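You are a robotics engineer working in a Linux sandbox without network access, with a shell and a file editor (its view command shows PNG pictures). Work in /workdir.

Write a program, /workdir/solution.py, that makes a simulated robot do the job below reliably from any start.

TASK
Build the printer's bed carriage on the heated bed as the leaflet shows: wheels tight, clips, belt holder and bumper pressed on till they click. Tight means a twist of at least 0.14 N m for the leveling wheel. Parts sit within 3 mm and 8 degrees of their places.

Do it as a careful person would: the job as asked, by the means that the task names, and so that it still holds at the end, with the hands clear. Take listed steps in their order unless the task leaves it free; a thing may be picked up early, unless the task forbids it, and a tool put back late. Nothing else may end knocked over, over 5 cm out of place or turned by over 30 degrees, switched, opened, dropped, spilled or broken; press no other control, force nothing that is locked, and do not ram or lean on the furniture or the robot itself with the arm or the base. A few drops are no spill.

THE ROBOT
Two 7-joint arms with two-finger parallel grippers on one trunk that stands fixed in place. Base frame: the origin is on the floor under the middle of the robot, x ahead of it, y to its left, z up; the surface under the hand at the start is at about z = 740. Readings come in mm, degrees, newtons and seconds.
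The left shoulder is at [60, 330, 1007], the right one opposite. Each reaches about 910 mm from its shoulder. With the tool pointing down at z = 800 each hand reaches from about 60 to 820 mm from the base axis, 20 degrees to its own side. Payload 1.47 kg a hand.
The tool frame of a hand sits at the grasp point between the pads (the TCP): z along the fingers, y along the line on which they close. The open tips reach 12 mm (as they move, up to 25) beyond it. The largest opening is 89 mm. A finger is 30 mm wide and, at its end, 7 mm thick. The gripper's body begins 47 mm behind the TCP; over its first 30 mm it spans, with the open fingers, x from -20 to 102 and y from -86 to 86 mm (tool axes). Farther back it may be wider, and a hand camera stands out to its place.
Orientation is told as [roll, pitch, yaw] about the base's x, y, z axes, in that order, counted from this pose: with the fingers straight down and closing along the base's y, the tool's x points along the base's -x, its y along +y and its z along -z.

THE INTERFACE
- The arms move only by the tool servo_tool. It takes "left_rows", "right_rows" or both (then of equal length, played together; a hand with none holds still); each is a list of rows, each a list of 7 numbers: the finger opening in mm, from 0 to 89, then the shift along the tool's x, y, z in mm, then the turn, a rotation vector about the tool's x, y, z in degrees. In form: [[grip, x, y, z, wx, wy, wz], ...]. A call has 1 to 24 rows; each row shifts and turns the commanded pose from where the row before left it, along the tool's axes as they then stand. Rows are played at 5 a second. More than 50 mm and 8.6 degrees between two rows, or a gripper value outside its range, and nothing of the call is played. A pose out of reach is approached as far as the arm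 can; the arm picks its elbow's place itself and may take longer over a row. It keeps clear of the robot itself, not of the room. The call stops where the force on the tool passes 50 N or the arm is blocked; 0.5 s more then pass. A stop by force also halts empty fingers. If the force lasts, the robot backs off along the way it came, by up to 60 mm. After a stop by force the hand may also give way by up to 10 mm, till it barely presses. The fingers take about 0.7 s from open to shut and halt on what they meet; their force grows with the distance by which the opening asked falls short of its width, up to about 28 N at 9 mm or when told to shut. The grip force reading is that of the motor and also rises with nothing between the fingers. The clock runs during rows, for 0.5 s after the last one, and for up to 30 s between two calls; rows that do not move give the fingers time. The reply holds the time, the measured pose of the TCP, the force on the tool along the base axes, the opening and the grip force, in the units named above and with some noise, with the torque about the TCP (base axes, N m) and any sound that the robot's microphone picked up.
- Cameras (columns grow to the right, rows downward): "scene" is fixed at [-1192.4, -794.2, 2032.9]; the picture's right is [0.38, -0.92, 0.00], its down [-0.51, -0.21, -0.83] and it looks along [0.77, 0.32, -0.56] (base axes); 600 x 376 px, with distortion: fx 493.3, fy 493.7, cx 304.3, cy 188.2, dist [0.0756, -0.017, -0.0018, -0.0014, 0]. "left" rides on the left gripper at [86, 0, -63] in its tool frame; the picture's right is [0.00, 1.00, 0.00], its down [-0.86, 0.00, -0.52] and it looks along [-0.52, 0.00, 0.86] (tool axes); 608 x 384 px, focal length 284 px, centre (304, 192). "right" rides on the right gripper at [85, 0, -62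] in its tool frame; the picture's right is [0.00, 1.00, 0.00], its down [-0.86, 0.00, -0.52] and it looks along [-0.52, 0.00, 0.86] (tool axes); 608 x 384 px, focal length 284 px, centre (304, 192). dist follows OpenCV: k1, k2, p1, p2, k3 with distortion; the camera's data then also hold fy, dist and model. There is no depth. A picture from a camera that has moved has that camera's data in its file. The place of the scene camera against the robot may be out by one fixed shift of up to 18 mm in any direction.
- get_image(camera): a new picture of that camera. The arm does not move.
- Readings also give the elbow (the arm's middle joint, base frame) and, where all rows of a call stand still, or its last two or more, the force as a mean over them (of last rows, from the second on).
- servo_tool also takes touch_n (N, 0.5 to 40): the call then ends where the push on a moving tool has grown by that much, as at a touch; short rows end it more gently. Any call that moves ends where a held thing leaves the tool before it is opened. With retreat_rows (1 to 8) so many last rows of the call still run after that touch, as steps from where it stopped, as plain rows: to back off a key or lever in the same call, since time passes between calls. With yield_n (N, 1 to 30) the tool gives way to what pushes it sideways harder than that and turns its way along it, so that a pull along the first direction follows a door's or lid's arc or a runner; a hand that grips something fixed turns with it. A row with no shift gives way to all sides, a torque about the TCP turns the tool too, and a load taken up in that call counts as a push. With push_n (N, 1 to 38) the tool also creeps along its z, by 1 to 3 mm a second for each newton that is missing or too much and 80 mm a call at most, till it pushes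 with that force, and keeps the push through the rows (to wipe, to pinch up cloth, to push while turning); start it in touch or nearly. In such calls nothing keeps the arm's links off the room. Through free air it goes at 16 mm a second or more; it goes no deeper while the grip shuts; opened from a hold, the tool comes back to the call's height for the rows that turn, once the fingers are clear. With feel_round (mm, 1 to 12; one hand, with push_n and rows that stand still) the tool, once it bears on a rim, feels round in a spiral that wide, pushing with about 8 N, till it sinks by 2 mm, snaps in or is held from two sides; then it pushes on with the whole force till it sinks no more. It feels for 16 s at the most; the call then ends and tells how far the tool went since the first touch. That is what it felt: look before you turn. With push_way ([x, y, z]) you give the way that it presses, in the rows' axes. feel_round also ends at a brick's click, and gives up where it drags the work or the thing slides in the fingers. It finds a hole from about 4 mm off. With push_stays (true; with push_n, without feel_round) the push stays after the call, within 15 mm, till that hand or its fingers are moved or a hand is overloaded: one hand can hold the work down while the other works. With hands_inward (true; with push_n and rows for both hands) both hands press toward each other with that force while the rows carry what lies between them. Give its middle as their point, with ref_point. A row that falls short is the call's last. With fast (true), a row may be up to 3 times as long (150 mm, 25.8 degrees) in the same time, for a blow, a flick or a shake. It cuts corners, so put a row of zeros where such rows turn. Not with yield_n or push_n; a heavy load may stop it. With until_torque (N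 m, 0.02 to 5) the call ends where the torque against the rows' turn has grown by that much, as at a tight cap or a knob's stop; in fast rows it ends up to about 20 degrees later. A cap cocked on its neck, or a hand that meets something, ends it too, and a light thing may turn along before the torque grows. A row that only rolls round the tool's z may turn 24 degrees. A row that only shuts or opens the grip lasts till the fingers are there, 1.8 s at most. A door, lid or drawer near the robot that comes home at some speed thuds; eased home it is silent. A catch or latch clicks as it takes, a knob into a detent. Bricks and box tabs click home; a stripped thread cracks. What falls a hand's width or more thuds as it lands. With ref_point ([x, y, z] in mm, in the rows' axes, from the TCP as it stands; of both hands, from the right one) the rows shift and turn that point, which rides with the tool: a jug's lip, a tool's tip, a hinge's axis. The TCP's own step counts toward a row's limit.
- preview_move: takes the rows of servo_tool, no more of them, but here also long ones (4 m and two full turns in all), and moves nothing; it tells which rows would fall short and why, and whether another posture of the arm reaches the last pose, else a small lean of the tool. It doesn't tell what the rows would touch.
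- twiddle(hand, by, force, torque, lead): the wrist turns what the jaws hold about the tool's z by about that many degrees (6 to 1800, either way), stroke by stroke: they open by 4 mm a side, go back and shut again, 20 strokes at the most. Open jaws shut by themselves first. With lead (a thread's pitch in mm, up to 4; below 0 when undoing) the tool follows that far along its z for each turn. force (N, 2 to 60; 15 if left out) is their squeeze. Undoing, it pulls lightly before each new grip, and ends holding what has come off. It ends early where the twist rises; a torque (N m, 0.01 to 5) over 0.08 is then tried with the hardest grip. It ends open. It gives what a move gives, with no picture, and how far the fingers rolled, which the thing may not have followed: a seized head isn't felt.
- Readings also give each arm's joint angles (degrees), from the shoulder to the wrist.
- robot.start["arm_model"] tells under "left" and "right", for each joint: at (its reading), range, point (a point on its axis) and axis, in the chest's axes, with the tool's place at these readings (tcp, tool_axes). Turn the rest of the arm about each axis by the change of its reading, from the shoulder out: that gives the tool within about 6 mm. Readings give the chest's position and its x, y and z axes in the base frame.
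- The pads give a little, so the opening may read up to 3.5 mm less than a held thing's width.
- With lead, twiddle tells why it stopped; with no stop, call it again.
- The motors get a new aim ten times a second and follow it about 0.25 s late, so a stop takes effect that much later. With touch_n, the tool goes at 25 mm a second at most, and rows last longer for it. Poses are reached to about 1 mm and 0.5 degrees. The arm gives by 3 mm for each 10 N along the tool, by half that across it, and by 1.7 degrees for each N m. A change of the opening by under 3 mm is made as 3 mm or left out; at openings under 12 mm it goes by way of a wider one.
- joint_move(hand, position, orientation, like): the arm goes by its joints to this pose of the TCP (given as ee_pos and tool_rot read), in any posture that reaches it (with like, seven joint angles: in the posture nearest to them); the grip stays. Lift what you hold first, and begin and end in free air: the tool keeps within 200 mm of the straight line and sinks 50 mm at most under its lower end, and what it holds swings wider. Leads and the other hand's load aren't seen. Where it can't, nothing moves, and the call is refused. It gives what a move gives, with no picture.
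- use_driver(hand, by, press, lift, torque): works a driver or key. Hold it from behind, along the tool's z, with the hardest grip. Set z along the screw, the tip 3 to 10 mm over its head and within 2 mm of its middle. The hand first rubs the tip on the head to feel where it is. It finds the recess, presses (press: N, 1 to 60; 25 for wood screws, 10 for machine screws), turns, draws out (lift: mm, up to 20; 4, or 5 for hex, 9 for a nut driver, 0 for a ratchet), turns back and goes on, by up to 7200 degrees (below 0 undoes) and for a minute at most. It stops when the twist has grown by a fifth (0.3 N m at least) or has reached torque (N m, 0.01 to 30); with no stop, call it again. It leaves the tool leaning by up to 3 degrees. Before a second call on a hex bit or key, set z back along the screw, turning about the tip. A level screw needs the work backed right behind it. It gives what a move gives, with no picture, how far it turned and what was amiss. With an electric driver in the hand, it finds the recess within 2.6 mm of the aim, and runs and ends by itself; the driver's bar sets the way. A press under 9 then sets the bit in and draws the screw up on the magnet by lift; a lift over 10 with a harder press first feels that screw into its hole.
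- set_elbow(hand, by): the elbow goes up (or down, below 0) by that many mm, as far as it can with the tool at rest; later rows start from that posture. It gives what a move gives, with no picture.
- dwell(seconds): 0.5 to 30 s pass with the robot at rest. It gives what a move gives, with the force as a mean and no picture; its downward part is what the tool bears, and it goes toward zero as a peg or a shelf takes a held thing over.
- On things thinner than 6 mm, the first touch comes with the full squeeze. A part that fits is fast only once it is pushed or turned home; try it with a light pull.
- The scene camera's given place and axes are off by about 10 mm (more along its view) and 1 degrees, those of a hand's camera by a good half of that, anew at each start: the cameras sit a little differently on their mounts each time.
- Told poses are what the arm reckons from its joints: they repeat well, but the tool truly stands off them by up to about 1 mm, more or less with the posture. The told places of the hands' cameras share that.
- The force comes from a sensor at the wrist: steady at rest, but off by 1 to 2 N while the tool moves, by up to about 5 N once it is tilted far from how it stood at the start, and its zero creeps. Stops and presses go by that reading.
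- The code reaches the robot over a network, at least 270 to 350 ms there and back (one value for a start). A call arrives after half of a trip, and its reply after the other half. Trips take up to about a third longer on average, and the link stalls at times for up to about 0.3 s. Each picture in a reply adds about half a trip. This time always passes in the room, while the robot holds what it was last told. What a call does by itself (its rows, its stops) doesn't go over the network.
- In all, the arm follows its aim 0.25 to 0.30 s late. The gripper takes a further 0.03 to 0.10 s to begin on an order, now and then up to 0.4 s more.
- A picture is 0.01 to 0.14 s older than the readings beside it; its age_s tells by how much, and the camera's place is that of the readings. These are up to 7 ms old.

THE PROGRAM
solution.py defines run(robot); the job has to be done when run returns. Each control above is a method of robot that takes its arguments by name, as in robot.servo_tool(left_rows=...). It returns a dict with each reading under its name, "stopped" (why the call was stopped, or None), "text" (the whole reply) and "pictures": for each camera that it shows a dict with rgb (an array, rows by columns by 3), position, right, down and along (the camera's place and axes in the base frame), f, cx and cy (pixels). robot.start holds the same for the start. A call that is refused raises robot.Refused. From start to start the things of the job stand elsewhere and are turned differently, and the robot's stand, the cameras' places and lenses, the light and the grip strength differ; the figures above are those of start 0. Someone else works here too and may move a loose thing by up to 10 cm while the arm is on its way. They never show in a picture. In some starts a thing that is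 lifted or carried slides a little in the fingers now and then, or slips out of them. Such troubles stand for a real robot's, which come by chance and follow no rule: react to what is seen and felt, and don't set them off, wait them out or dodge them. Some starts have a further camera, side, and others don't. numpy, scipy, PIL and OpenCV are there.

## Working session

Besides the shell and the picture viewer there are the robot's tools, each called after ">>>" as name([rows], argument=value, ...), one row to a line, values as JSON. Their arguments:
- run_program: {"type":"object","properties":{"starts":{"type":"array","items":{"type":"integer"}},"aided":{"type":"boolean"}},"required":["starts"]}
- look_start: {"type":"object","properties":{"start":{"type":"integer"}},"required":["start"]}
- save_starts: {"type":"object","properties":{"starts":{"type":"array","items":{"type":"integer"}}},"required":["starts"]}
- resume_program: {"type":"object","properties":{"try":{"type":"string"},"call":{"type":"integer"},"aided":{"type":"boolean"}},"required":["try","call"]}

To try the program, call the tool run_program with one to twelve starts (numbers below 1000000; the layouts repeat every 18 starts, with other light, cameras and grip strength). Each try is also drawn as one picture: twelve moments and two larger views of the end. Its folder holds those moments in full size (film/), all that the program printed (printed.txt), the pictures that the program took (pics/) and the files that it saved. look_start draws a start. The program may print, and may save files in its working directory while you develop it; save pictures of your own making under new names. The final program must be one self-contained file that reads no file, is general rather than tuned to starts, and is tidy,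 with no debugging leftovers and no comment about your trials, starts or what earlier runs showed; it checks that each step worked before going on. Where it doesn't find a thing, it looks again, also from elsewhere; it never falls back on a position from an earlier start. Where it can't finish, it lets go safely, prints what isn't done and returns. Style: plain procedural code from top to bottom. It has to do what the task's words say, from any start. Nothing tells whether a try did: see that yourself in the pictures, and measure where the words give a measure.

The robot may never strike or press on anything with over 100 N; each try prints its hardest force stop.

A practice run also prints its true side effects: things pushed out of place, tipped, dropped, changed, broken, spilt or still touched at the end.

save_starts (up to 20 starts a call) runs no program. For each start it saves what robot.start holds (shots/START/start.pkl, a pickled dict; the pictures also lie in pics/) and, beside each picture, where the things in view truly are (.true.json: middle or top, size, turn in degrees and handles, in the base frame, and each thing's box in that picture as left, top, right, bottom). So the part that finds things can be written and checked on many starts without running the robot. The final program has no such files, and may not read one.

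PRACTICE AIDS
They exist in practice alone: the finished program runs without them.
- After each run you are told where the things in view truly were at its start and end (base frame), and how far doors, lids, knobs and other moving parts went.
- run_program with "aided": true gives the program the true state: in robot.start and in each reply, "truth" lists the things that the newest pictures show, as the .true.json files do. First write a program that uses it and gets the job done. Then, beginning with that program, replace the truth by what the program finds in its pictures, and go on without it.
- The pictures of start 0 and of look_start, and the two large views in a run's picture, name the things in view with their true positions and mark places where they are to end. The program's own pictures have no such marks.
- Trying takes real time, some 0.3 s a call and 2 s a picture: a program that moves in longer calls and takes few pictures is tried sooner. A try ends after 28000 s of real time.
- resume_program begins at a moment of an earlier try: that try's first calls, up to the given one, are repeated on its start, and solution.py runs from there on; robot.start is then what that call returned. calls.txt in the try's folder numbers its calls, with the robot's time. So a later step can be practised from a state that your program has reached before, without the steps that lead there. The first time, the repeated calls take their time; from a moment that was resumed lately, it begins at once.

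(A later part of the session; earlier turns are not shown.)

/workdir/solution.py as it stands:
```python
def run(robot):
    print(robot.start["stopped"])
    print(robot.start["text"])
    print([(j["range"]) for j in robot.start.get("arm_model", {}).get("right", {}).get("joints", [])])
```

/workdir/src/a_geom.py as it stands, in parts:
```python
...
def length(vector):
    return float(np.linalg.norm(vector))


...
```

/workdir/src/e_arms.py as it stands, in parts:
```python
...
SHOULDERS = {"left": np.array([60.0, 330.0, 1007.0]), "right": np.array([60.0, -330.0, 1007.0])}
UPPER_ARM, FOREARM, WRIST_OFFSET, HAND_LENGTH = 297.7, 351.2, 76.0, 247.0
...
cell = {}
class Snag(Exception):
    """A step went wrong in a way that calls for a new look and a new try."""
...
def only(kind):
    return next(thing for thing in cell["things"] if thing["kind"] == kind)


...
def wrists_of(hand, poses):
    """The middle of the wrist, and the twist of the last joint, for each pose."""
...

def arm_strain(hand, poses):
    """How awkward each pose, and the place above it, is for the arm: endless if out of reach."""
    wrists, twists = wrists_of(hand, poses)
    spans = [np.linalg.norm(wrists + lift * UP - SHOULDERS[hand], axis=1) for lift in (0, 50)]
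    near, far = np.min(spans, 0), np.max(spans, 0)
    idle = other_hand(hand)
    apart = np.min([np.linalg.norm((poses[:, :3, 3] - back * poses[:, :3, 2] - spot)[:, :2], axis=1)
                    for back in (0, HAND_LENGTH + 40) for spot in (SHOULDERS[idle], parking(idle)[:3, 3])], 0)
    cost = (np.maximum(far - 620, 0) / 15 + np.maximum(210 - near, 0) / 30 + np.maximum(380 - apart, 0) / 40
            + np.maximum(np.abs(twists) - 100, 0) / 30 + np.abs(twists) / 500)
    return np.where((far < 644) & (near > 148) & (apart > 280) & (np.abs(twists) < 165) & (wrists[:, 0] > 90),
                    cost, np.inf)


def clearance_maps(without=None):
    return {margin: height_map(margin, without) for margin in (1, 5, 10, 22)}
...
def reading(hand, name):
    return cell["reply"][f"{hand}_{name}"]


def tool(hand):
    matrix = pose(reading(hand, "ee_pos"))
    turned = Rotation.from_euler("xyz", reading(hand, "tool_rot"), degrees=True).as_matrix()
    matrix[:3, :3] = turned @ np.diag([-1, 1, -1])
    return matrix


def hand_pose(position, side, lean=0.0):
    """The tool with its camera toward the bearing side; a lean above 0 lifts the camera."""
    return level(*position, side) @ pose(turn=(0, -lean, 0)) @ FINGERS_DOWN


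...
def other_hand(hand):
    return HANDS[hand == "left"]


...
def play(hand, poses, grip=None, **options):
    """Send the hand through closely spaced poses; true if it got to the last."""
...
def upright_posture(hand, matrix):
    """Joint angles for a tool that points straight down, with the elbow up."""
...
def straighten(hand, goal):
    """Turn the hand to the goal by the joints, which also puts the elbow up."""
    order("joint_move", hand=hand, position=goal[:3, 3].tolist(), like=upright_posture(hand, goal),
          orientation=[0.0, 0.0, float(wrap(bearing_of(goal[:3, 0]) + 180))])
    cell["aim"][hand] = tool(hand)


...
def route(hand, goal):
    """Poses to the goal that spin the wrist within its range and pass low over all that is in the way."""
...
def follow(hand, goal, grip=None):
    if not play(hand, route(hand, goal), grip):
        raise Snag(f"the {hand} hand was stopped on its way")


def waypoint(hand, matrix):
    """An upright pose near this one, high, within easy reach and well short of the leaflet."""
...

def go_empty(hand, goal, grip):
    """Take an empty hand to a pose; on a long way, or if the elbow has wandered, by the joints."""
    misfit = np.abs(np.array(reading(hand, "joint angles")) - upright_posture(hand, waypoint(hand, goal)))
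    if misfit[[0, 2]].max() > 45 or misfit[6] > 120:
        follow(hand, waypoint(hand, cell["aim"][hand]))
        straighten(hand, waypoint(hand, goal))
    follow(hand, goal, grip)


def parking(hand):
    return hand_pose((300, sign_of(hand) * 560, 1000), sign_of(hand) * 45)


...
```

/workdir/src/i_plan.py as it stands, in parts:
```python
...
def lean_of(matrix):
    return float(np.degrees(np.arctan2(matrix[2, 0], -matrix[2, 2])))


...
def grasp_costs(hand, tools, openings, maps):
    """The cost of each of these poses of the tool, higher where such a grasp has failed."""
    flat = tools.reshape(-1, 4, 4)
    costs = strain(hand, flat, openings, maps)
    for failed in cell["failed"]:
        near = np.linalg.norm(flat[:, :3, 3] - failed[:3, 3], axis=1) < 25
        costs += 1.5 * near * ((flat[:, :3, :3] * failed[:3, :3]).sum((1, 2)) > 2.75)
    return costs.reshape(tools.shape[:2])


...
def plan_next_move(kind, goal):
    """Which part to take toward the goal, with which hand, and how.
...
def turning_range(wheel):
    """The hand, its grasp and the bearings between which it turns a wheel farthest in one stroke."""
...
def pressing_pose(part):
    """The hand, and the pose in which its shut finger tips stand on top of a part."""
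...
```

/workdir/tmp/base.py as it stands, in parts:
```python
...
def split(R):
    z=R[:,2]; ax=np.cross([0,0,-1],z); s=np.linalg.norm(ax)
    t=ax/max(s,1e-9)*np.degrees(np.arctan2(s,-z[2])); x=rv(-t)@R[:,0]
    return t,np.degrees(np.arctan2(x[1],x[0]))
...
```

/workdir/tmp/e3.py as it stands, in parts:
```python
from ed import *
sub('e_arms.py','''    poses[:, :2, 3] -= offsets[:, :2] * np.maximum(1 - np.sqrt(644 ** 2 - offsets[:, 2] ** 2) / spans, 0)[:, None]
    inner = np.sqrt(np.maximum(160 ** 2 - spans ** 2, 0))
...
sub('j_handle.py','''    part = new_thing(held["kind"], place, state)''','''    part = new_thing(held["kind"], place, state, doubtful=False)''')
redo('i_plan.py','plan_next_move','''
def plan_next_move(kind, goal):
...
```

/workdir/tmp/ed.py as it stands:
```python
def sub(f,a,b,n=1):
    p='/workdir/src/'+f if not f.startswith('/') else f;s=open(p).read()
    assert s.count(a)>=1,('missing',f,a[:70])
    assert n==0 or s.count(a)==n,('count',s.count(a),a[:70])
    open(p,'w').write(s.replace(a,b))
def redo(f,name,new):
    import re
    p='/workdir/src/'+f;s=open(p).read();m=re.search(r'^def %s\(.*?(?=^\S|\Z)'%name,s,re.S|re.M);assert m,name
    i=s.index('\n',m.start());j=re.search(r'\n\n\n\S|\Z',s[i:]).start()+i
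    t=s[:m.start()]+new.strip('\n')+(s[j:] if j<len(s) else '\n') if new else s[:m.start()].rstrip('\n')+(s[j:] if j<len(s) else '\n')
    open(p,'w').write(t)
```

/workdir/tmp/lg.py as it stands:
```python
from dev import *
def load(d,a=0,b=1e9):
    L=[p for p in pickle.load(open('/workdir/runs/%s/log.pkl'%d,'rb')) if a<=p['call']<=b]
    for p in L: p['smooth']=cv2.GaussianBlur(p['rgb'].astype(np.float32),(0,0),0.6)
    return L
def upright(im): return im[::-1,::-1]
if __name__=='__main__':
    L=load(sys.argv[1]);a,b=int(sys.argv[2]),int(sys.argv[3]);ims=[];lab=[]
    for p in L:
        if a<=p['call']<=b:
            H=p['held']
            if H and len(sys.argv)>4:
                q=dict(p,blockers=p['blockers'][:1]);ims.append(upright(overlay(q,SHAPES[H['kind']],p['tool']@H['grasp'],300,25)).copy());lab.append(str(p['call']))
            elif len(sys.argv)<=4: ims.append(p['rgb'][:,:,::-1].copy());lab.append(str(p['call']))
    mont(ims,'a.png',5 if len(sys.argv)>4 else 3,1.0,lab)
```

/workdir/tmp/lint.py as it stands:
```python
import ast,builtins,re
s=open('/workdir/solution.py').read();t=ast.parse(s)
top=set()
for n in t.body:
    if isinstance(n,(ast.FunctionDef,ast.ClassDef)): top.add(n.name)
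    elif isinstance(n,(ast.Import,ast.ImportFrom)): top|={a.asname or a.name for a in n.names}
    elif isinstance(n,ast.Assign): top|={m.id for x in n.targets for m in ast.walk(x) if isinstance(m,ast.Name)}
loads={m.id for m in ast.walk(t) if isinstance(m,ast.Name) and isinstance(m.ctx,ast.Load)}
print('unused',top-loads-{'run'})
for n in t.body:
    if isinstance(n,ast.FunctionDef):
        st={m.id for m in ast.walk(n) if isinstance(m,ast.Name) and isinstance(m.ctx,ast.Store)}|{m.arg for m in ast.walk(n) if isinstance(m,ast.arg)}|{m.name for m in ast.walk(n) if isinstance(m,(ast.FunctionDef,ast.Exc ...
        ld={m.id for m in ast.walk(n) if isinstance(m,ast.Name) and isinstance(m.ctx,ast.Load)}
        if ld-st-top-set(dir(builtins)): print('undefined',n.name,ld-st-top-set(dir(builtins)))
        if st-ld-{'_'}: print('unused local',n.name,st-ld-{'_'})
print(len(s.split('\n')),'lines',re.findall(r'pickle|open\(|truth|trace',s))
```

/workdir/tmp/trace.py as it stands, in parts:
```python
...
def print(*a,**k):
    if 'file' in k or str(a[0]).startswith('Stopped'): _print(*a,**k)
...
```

```bash
cd /workdir/tmp && cat > y10.py <<'E'
from lg import *
out=[]
for d in sorted(glob.glob('/workdir/runs/03[0-5]_start*/log.pkl')):
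    for p in pickle.load(open(d,'rb')):
        T=p['tool'];h=p['hand'];fl=T[:3,3]-HAND_LENGTH*T[:3,2];w=wrists_of(h,T[None])[0][0]
        out.append((length((fl-SHOULDERS[h])[:2]),length(w-SHOULDERS[h]),fl[2],lean_of(T),d.split('/')[-2],p['call']))
out.sort();print(len(out))
for o in out[:14]: print('%.0f %.0f z%.0f lean %.0f %s %d'%o)
print(np.percentile([o[0] for o in out],[1,2,5,10]))
T=hand_pose((267.8,-73.3,815.8),59.4,65.3);print(T[:3,2],wrists_of('right',T[None]),length(wrists_of('right',T[None])[0][0]-SHOULDERS['right']),arm_strain('right',T[None]))
E
python3 y10.py; grep -h "out of reach" ../runs/03[0-5]_start*/trace.txt | cut -c1-260 | head
```

```text
7855
154 153 z958 lean 57 035_start85 1225
170 182 z937 lean 60 032_start12 1014
171 223 z890 lean 60 035_start85 1433
172 215 z892 lean 60 032_start12 1022
189 232 z892 lean 60 031_start40 557
190 230 z893 lean 60 035_start83 169
192 199 z938 lean 60 035_start83 163
193 201 z893 lean 60 031_start38 666
195 184 z1156 lean 10 033_start7 291
195 169 z938 lean 60 031_start38 660
195 184 z1156 lean 10 033_start7 149
195 185 z1156 lean 10 033_start7 443
203 191 z1158 lean 10 031_start41 727
204 194 z1162 lean 10 035_start79 290
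[217.25 232.79 251.81 277.57]
[ 0.46  0.78 -0.42] (array([[ 111.07, -274.7 ,  856.55]]), array([25.22])) 168.23447110048025 [inf]
 459  956    > r [ 496.1 -124.9 1408.6] F [0.4 0.3 0.8] w 88.8 {} right hand out of reach, approached as far as the arm can: row 6 (row 6: the arm is stretched; short by 5.0 mm and 0.0 degrees)
 461  961    > r [ 494.  -124.8 1411.1] F [-0.1 -0.1  1.3] w 88.8 {} right hand out of reach, approached as far as the arm can: row 1 (row 1: the arm is stretched; short by 5.0 mm and 0.0 degrees)
 463  964    > r [ 494.1 -125.3 1411. ] F [ 0.  -0.3  1.6] w 88.8 {} right hand out of reach, approached as far as the arm can: row 1 (row 1: the arm is stretched; short by 5.0 mm and 0.0 degrees)
 465  968    > r [ 493.8 -124.9 1411.5] F [-0.2  0.1  1.4] w 88.8 {} right hand out of reach, approached as far as the arm can: row 1 (row 1: the arm is stretched; short by 6.0 mm and 0.0 degrees)
 467  972    > r [ 493.5 -126.2 1412.4] F [-0.1  0.1  1.3] w 88.8 {} right hand out of reach, approached as far as the arm can: row 1 (row 1: the arm is stretched; short by 5.0 mm and 0.0 degrees)
 469  975    > r [ 492.6 -125.7 1412.3] F [ 0.  -0.2  1.3] w 88.8 {} right hand out of reach, approached as far as the arm can: row 1 (row 1: the arm is stretched; short by 5.0 mm and 0.0 degrees)
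 471  978    > r [ 492.2 -126.  1412.8] F [-0.4 -0.3  1.4] w 88.8 {} right hand out of reach, approached as far as the arm can: row 1 (row 1: the arm is stretched; short by 5.0 mm and 0.0 degrees)
 473  982    > r [ 492.  -125.8 1413. ] F [0.1 0.  1.4] w 88.8 {} right hand out of reach, approached as far as the arm can: row 1 (row 1: the arm is stretched; short by 5.0 mm and 0.0 degrees)
 475  986    > r [ 491.5 -126.9 1413.6] F [ 0.2 -0.1  1.3] w 88.8 {} right hand out of reach, approached as far as the arm can: row 1 (row 1: the arm is stretched; short by 5.0 mm and 0.0 degrees)
 477  989    > r [ 490.5 -126.9 1414.5] F [0.  0.1 1.4] w 88.8 {} right hand out of reach, approached as far as the arm can: row 1 (row 1: the arm is stretched; short by 5.0 mm and 0.0 degrees)
```

```bash
cd /workdir && grep -c "out of reach" runs/03[0-5]_start*/trace.txt | grep -v ":0"; f=$(grep -l "1408.6" runs/03*/trace.txt); echo $f; grep -B12 -m1 "1408.6" $f | cut -c1-200; grep -h "out of reach" runs/03[0-5]_start*/trace.txt | grep -v " 1[34][0-9][0-9]\.[0-9 ]\]" | cut -c1-240 | head
```

```text
runs/030_start8/trace.txt:28
runs/035_start85/trace.txt:12
runs/030_start8/trace.txt
 439  908 RECOVER <run_path>.Snag: no hand can take the wheel
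 441  913 RECOVER <run_path>.Snag: no hand can take the wheel
 443  918 RECOVER <run_path>.Snag: no hand can take the wheel
 445  923 GAVE UP the wheel could not be fitted
 445  923 == wheel [ 85. -85.]
 445  923 RECOVER <run_path>.Snag: no hand can take the wheel
 447  928 RECOVER <run_path>.Snag: no hand can take the wheel
 449  932 RECOVER <run_path>.Snag: no hand can take the wheel
 451  937 RECOVER <run_path>.Snag: no hand can take the wheel
 453  942 RECOVER <run_path>.Snag: no hand can take the wheel
 455  946 RECOVER <run_path>.Snag: no hand can take the wheel
 457  951 RECOVER <run_path>.Snag: no hand can take the wheel
 459  956    > r [ 496.1 -124.9 1408.6] F [0.4 0.3 0.8] w 88.8 {} right hand out of reach, approached as far as the arm can: row 6 (row 6: the arm is stretched; short by 5.0 mm and 0.0 degrees)
1229 2847    > r [ 408.9 -270.5  864.1] F [ 0.4  0.9 -1.2] w 66.3 {} right hand out of reach, approached as far as the arm can: row 1 (row 1: the arm would meet the robot's body; short by 5.0 mm and 0.0 degrees)
1231 2849    > r [ 408.9 -270.5  864.1] F [ 0.4  0.7 -1.1] w 74.2 {} right hand out of reach, approached as far as the arm can: row 1 (row 1: the arm would meet the robot's body; short by 6.0 mm and 0.0 degrees)
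1233 2851    > r [ 410.  -270.6  863.9] F [ 0.5  0.7 -1.6] w 82.5 {} right hand out of reach, approached as far as the arm can: row 1 (row 1: the arm would meet the robot's body; short by 6.0 mm and 0.0 degrees)
1235 2854    > r [ 410.  -270.6  863.9] F [ 0.5  0.7 -1.6] w 88.4 {} right hand out of reach, approached as far as the arm can: row 1 (row 1: the arm would meet the robot's body; short by 6.0 mm and 0.0 degrees)
1237 2856    > r [ 410.  -270.6  863.9] F [ 0.3  0.5 -1.7] w 88.4 {} right hand out of reach, approached as far as the arm can: row 1 (row 1: the arm would meet the robot's body; short by 6.0 mm and 0.0 degrees)
1239 2858    > r [ 410.  -270.6  863.9] F [ 0.6  0.6 -1.4] w 88.4 {} right hand out of reach, approached as far as the arm can: row 1 (row 1: the arm would meet the robot's body; short by 6.0 mm and 0.0 degrees)
1240 2862    > r [ 357.3 -186.9  838.3] F [0.8 0.4 0. ] w 37.3 {} right hand out of reach, approached as far as the arm can: row 13 (row 13: joint 7 at its end (1 is at the shoulder); short by 4.0 mm and 2.0 degrees)
1243 2870    > r [295.4 -29.2 817. ] F [0.8 0.4 0.6] w 37.3 {} right hand out of reach, approached as far as the arm can: row 12 (row 12: joint 1, 7 at its end (1 is at the shoulder); short by 3.0 mm and 1.0 degre
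1246 2875    > r [293.8 -31.5 857.3] F [0.9 0.2 0.5] w 45.2 {} right hand out of reach, approached as far as the arm can: row 3 (row 3: joint 1, 6, 7 at its end (1 is at the shoulder); short by 22.0 mm and 1.0 deg
1248 2878    > r [291.9 -32.  885.1] F [ 0.8 -0.2  0.4] w 53.1 {} right hand out of reach, approached as far as the arm can: row 6 (row 6: joint 1, 6, 7 at its end (1 is at the shoulder); short by 7.0 mm and 0.0 degr
```

```bash
cd /workdir && awk '$1>=1215 && $1<=1262' runs/035_start85/trace.txt | cut -c1-230 | sed 's/right hand out of reach, approached as far as the arm can/OOR/; s/<run_path>.Snag: //'; sed -n '1220,1256p' runs/035_start85/calls.txt | awk '{printf "%s %s; ",$1,$4}'
```

```text
1215 2807 exam wheel 0.24 [ -64.7 -285.6   15.4] 1 askew TRUE ng clip [ 83.7 -21.4 -16.4] y122.0 t90
1223 2827 exam wheel 0.13 [ -51.9 -209.    14.9] 1 flat TRUE ng clip [ 60.9  50.1 -15.9] y-148.0 t90
1223 2827 plan right RELAY [ 434.7 -270.5  765.9] [315.  25. 740.] lean 57/-25 cost 8.6
1225 2840 measure wheel None TRUE ng clip [ 73.3  61.5 -18.9] y-148.0 t90
1225 2840 RECOVER the wheel is not where it was
1227 2844 RECOVER still not seen
1229 2847    > r [ 408.9 -270.5  864.1] F [ 0.4  0.9 -1.2] w 66.3 {} OOR: row 1 (row 1: the arm would meet the robot's body; short by 5.0 mm and 0.0 degrees)
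1229 2847 RECOVER still not seen
1231 2849    > r [ 408.9 -270.5  864.1] F [ 0.4  0.7 -1.1] w 74.2 {} OOR: row 1 (row 1: the arm would meet the robot's body; short by 6.0 mm and 0.0 degrees)
1231 2849 RECOVER still not seen
1233 2851    > r [ 410.  -270.6  863.9] F [ 0.5  0.7 -1.6] w 82.5 {} OOR: row 1 (row 1: the arm would meet the robot's body; short by 6.0 mm and 0.0 degrees)
1233 2851 RECOVER still not seen
1235 2854    > r [ 410.  -270.6  863.9] F [ 0.5  0.7 -1.6] w 88.4 {} OOR: row 1 (row 1: the arm would meet the robot's body; short by 6.0 mm and 0.0 degrees)
1235 2854 RECOVER still not seen
1237 2856    > r [ 410.  -270.6  863.9] F [ 0.3  0.5 -1.7] w 88.4 {} OOR: row 1 (row 1: the arm would meet the robot's body; short by 6.0 mm and 0.0 degrees)
1237 2856 RECOVER still not seen
1239 2858    > r [ 410.  -270.6  863.9] F [ 0.6  0.6 -1.4] w 88.4 {} OOR: row 1 (row 1: the arm would meet the robot's body; short by 6.0 mm and 0.0 degrees)
1239 2858 GAVE UP the wheel could not be fitted
1239 2858 == bearing [34.3 42. ]
1239 2858 plan right seat [ 314.  -116.2  740. ] [528.1  -8.4 773. ] lean 0/0 cost 1.1
1240 2862    > r [ 357.3 -186.9  838.3] F [0.8 0.4 0. ] w 37.3 {} OOR: row 13 (row 13: joint 7 at its end (1 is at the shoulder); short by 4.0 mm and 2.0 degrees)
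1240 2862 RECOVER the right hand was stopped on its way
1242 2866 plan right seat [294.1 -26.6 740. ] [528.1  -8.4 773. ] lean 0/0 cost 1.1
1243 2870    > r [295.4 -29.2 817. ] F [0.8 0.4 0.6] w 37.3 {} OOR: row 12 (row 12: joint 1, 7 at its end (1 is at the shoulder); short by 3.0 mm and 1.0 degre
1243 2870 RECOVER the right hand was stopped on its way
1245 2873 plan right seat [ 597.2 -295.7  740. ] [528.1  -8.4 773. ] lean 0/0 cost 1.2
1246 2875    > r [293.8 -31.5 857.3] F [0.9 0.2 0.5] w 45.2 {} OOR: row 3 (row 3: joint 1, 6, 7 at its end (1 is at the shoulder); short by 22.0 mm and 1.0 deg
1246 2875 RECOVER the right hand was stopped on its way
1248 2878    > r [291.9 -32.  885.1] F [ 0.8 -0.2  0.4] w 53.1 {} OOR: row 6 (row 6: joint 1, 6, 7 at its end (1 is at the shoulder); short by 7.0 mm and 0.0 degr
1248 2878 plan left seat [294.1 -26.6 740. ] [528.1  -8.4 773. ] lean -0/-0 cost 1.3
1249 2880    > r [290.6 -31.9 892.4] F [0.8 0.2 0.1] w 53.1 {} OOR: row 3 (row 3: joint 1, 6, 7 at its end (1 is at the shoulder); short by 8.0 mm and 1.0 degr
1249 2880 RECOVER the right hand was stopped on its way
1251 2883    > r [288.4 -31.8 908.7] F [0.5 0.2 0.6] w 61.1 {} OOR: row 4 (row 4: joint 1, 6, 7 at its end (1 is at the shoulder); short by 7.0 mm and 0.0 degr
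1251 2883 plan right seat [ 597.2 -295.7  740. ] [528.1  -8.4 773. ] lean -0/0 cost 1.7
1255 2892 measure bearing (array([-0.3,  0.8, -0. ]), np.float64(0.7)) TRUE bearing [-0.9 -0.1 -0.5] y-66.0 t0
1220 servo_tool; 1221 get_image; 1222 servo_tool; 1223 get_image; 1224 servo_tool; 1225 get_image; 1226 servo_tool; 1227 servo_tool; 1228 servo_tool; 1229 servo_tool; 1230 servo_tool; 1231 servo_tool; 1232 servo_tool; 1233 servo_tool; 1234 servo_tool; 1235 servo_tool; 1236 servo_tool; 1237 servo_tool; 1238 servo_tool; 1239 servo_tool; 1240 servo_tool; 1241 servo_tool; 1242 servo_tool; 1243 servo_tool; 1244 servo_tool; 1245 servo_tool; 1246 servo_tool; 1247 servo_tool; 1248 servo_tool; 1249 servo_tool; 1250 servo_tool; 1251 servo_tool; 1252 servo_tool; 1253 joint_move; 1254 servo_tool; 1255 get_image; 1256 servo_tool; 
```

```bash
cd /workdir/tmp && python3 - <<'E'
from ed import *
redo('e_arms.py','arm_strain','''
def arm_strain(hand, poses):
    """How awkward each pose, and the place above it, is for the arm: endless if out of reach."""
    wrists, twists = wrists_of(hand, poses)
    spans = [np.linalg.norm(wrists + lift * UP - SHOULDERS[hand], axis=1) for lift in (0, 50)]
    column = np.linalg.norm((poses[:, :3, 3] - HAND_LENGTH * poses[:, :3, 2] - SHOULDERS[hand])[:, :2], axis=1)
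    near, far = np.min(spans + [column - 15], 0), np.max(spans, 0)
    idle = other_hand(hand)
    apart = np.min([np.linalg.norm((poses[:, :3, 3] - back * poses[:, :3, 2] - spot)[:, :2], axis=1)
                    for back in (0, HAND_LENGTH + 40) for spot in (SHOULDERS[idle], parking(idle)[:3, 3])], 0)
    cost = (np.maximum(far - 620, 0) / 15 + np.maximum(210 - near, 0) / 30 + np.maximum(380 - apart, 0) / 40
            + np.maximum(np.abs(twists) - 100, 0) / 30 + np.abs(twists) / 500)
    return np.where((far < 644) & (near > 148) & (apart > 280) & (np.abs(twists) < 165) & (wrists[:, 0] > 90),
                    cost, np.inf)
''')
redo('e_arms.py','go_empty','''
def go_empty(hand, goal, grip):
    """Take an empty hand to a pose; on a long way, or if the elbow or wrist has wandered, by the joints."""
    misfit = np.abs(np.array(reading(hand, "joint angles")) - upright_posture(hand, waypoint(hand, goal)))
    if misfit[[0, 2]].max() > 45 or misfit[[4, 6]].max() > 120:
        play(hand, route(hand, waypoint(hand, cell["aim"][hand])))
        if cell["reply"]["stopped"] or tool(hand)[2, 3] < TABLE + 120:
            raise Snag(f"the {hand} hand does not get clear of the table")
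        straighten(hand, waypoint(hand, goal))
    follow(hand, goal, grip)
''')
sub('i_plan.py','costs += 1.5 * near *','costs += 2 * near *')
E
cat > dry.py <<'E'
# dry run of the whole plan on the recorded starts: python3 dry.py [srcdir]
import glob,sys,pickle,time,multiprocessing as mp
SRC=sys.argv[1] if len(sys.argv)>1 else '/workdir/src'
exec(''.join(open(f).read() for f in sorted(glob.glob(SRC+'/[a-y]_*.py'))))
cv2.setNumThreads(1)
def one(f):
    S=pickle.load(open(f,'rb'));st=pickle.loads(S[min(S)]);cell.clear();cell.update(st);cell.update(held=None,failed=[])
    cell['things']=[dict({'examined':False,'doubtful':False},**t,shape=SHAPES[t['kind']]) for t in st['things']];out=[];t0=time.time()
    for kind,base,off in STEPS:
        goal=only(base)['place']@off;cs=[]
        try:
            for k in range(5):
                pl=plan_next_move(kind,goal);pl['part']['place']=pl['goal'];cell['busy']=pl['hand'];cs.append(pl['cost'])
                if pl['seating']: break
            pl['part']['state']='fitted'
            if kind=='wheel': cell['busy']=turning_range(pl['part'])[0]
            if kind in('clip','bumper','holder'): cell['busy']=pressing_pose(pl['part'])[0]
            if len(cs)>1 or cs[0]>4: out.append(kind[:5]+':'+'>'.join('%.1f'%c for c in cs))
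        except Snag as e: out.append('FAIL %s'%e);break
    return int(f.split('start')[1].split('/')[0])%18,' '.join(out),'%.0fs'%(time.time()-t0)
if __name__=='__main__':
    F={}
    for f in sorted(glob.glob('/workdir/runs/0[2-9]*_start*/states.pkl')):
        if pickle.load(open(f,'rb')): F[int(f.split('start')[1].split('/')[0])%18]=f
    with mp.Pool(2) as pool:
        for r in pool.imap(one,[F[k] for k in sorted(F)]): print(*r,flush=True)
E
timeout 570 python3 dry.py
```

```text
0 clip:8.6>0.7 clip:10.0>0.7 clip:11.6>6.2>0.7 18s
1 clip:6.8>0.6 clip:10.1>5.7>0.5 clip:10.1>5.9>0.7 17s
2 clip:6.8>1.0 clip:6.7>0.8 clip:7.5>0.7 9s
3 short:5.3>1.3 clip:6.5>1.0 clip:6.8>0.9 clip:7.0>1.1 12s
4 clip:6.6>1.1 clip:7.0>0.9 clip:6.6>0.6 9s
5 clip:6.3>0.7 clip:10.3>6.0>0.7 clip:10.8>6.2>0.9 15s
6 clip:6.7>0.9 clip:6.3>0.6 clip:6.8>0.7 11s
7 beari:6.1>1.0 clip:6.2>0.7 clip:6.6>1.0 clip:7.2>0.8 11s
8 clip:6.5>0.7 clip:7.5>0.6 clip:10.9>6.1>0.6 14s
9 clip:6.0>0.6 clip:6.8>1.1 clip:7.2>1.2 9s
10 cover:4.0 clip:6.4>0.6 clip:6.5>0.6 clip:10.8>6.1>0.7 11s
11 clip:6.6>1.2 clip:6.2>0.6 clip:6.6>0.7 8s
12 clip:6.6>0.8 clip:7.7>0.7 clip:10.2>7.6>0.6 16s
13 clip:7.0>0.7 clip:10.9>6.7>0.7 clip:11.2>6.6>0.7 17s
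14 clip:6.6>1.1 clip:6.6>0.6 clip:10.4>6.4>0.9 12s
15 clip:6.6>1.0 clip:6.6>0.5 clip:7.6>0.5 12s
16 clip:6.3>0.6 clip:6.3>0.7 clip:6.5>0.7 9s
17 clip:6.4>0.6 clip:6.5>0.8 clip:7.9>0.5 11s
```

```bash
cd /workdir && cat build.sh && ./build.sh && python3 tmp/lint.py; awk 'length>120' solution.py | wc -l; wc solution.py; ls; ls old
```

```text
#!/bin/bash
# build.sh [extra files]: the program, with development tracing if files are given
cat src/[a-y]_*.py "$@" > solution.py; python3 -m pyflakes solution.py 2>/dev/null | head; python3 -c "import ast;ast.parse(open('solution.py').read())"
unused set()
1817 lines []
0
 1816 10636 85856 solution.py
build.sh
old
pics
probe.sh
runs
shots
solution.py
src
start0
tmp
src2
src_ctx5
src_ctx7
src_ctx8_begin
src_run031
src_run038
```

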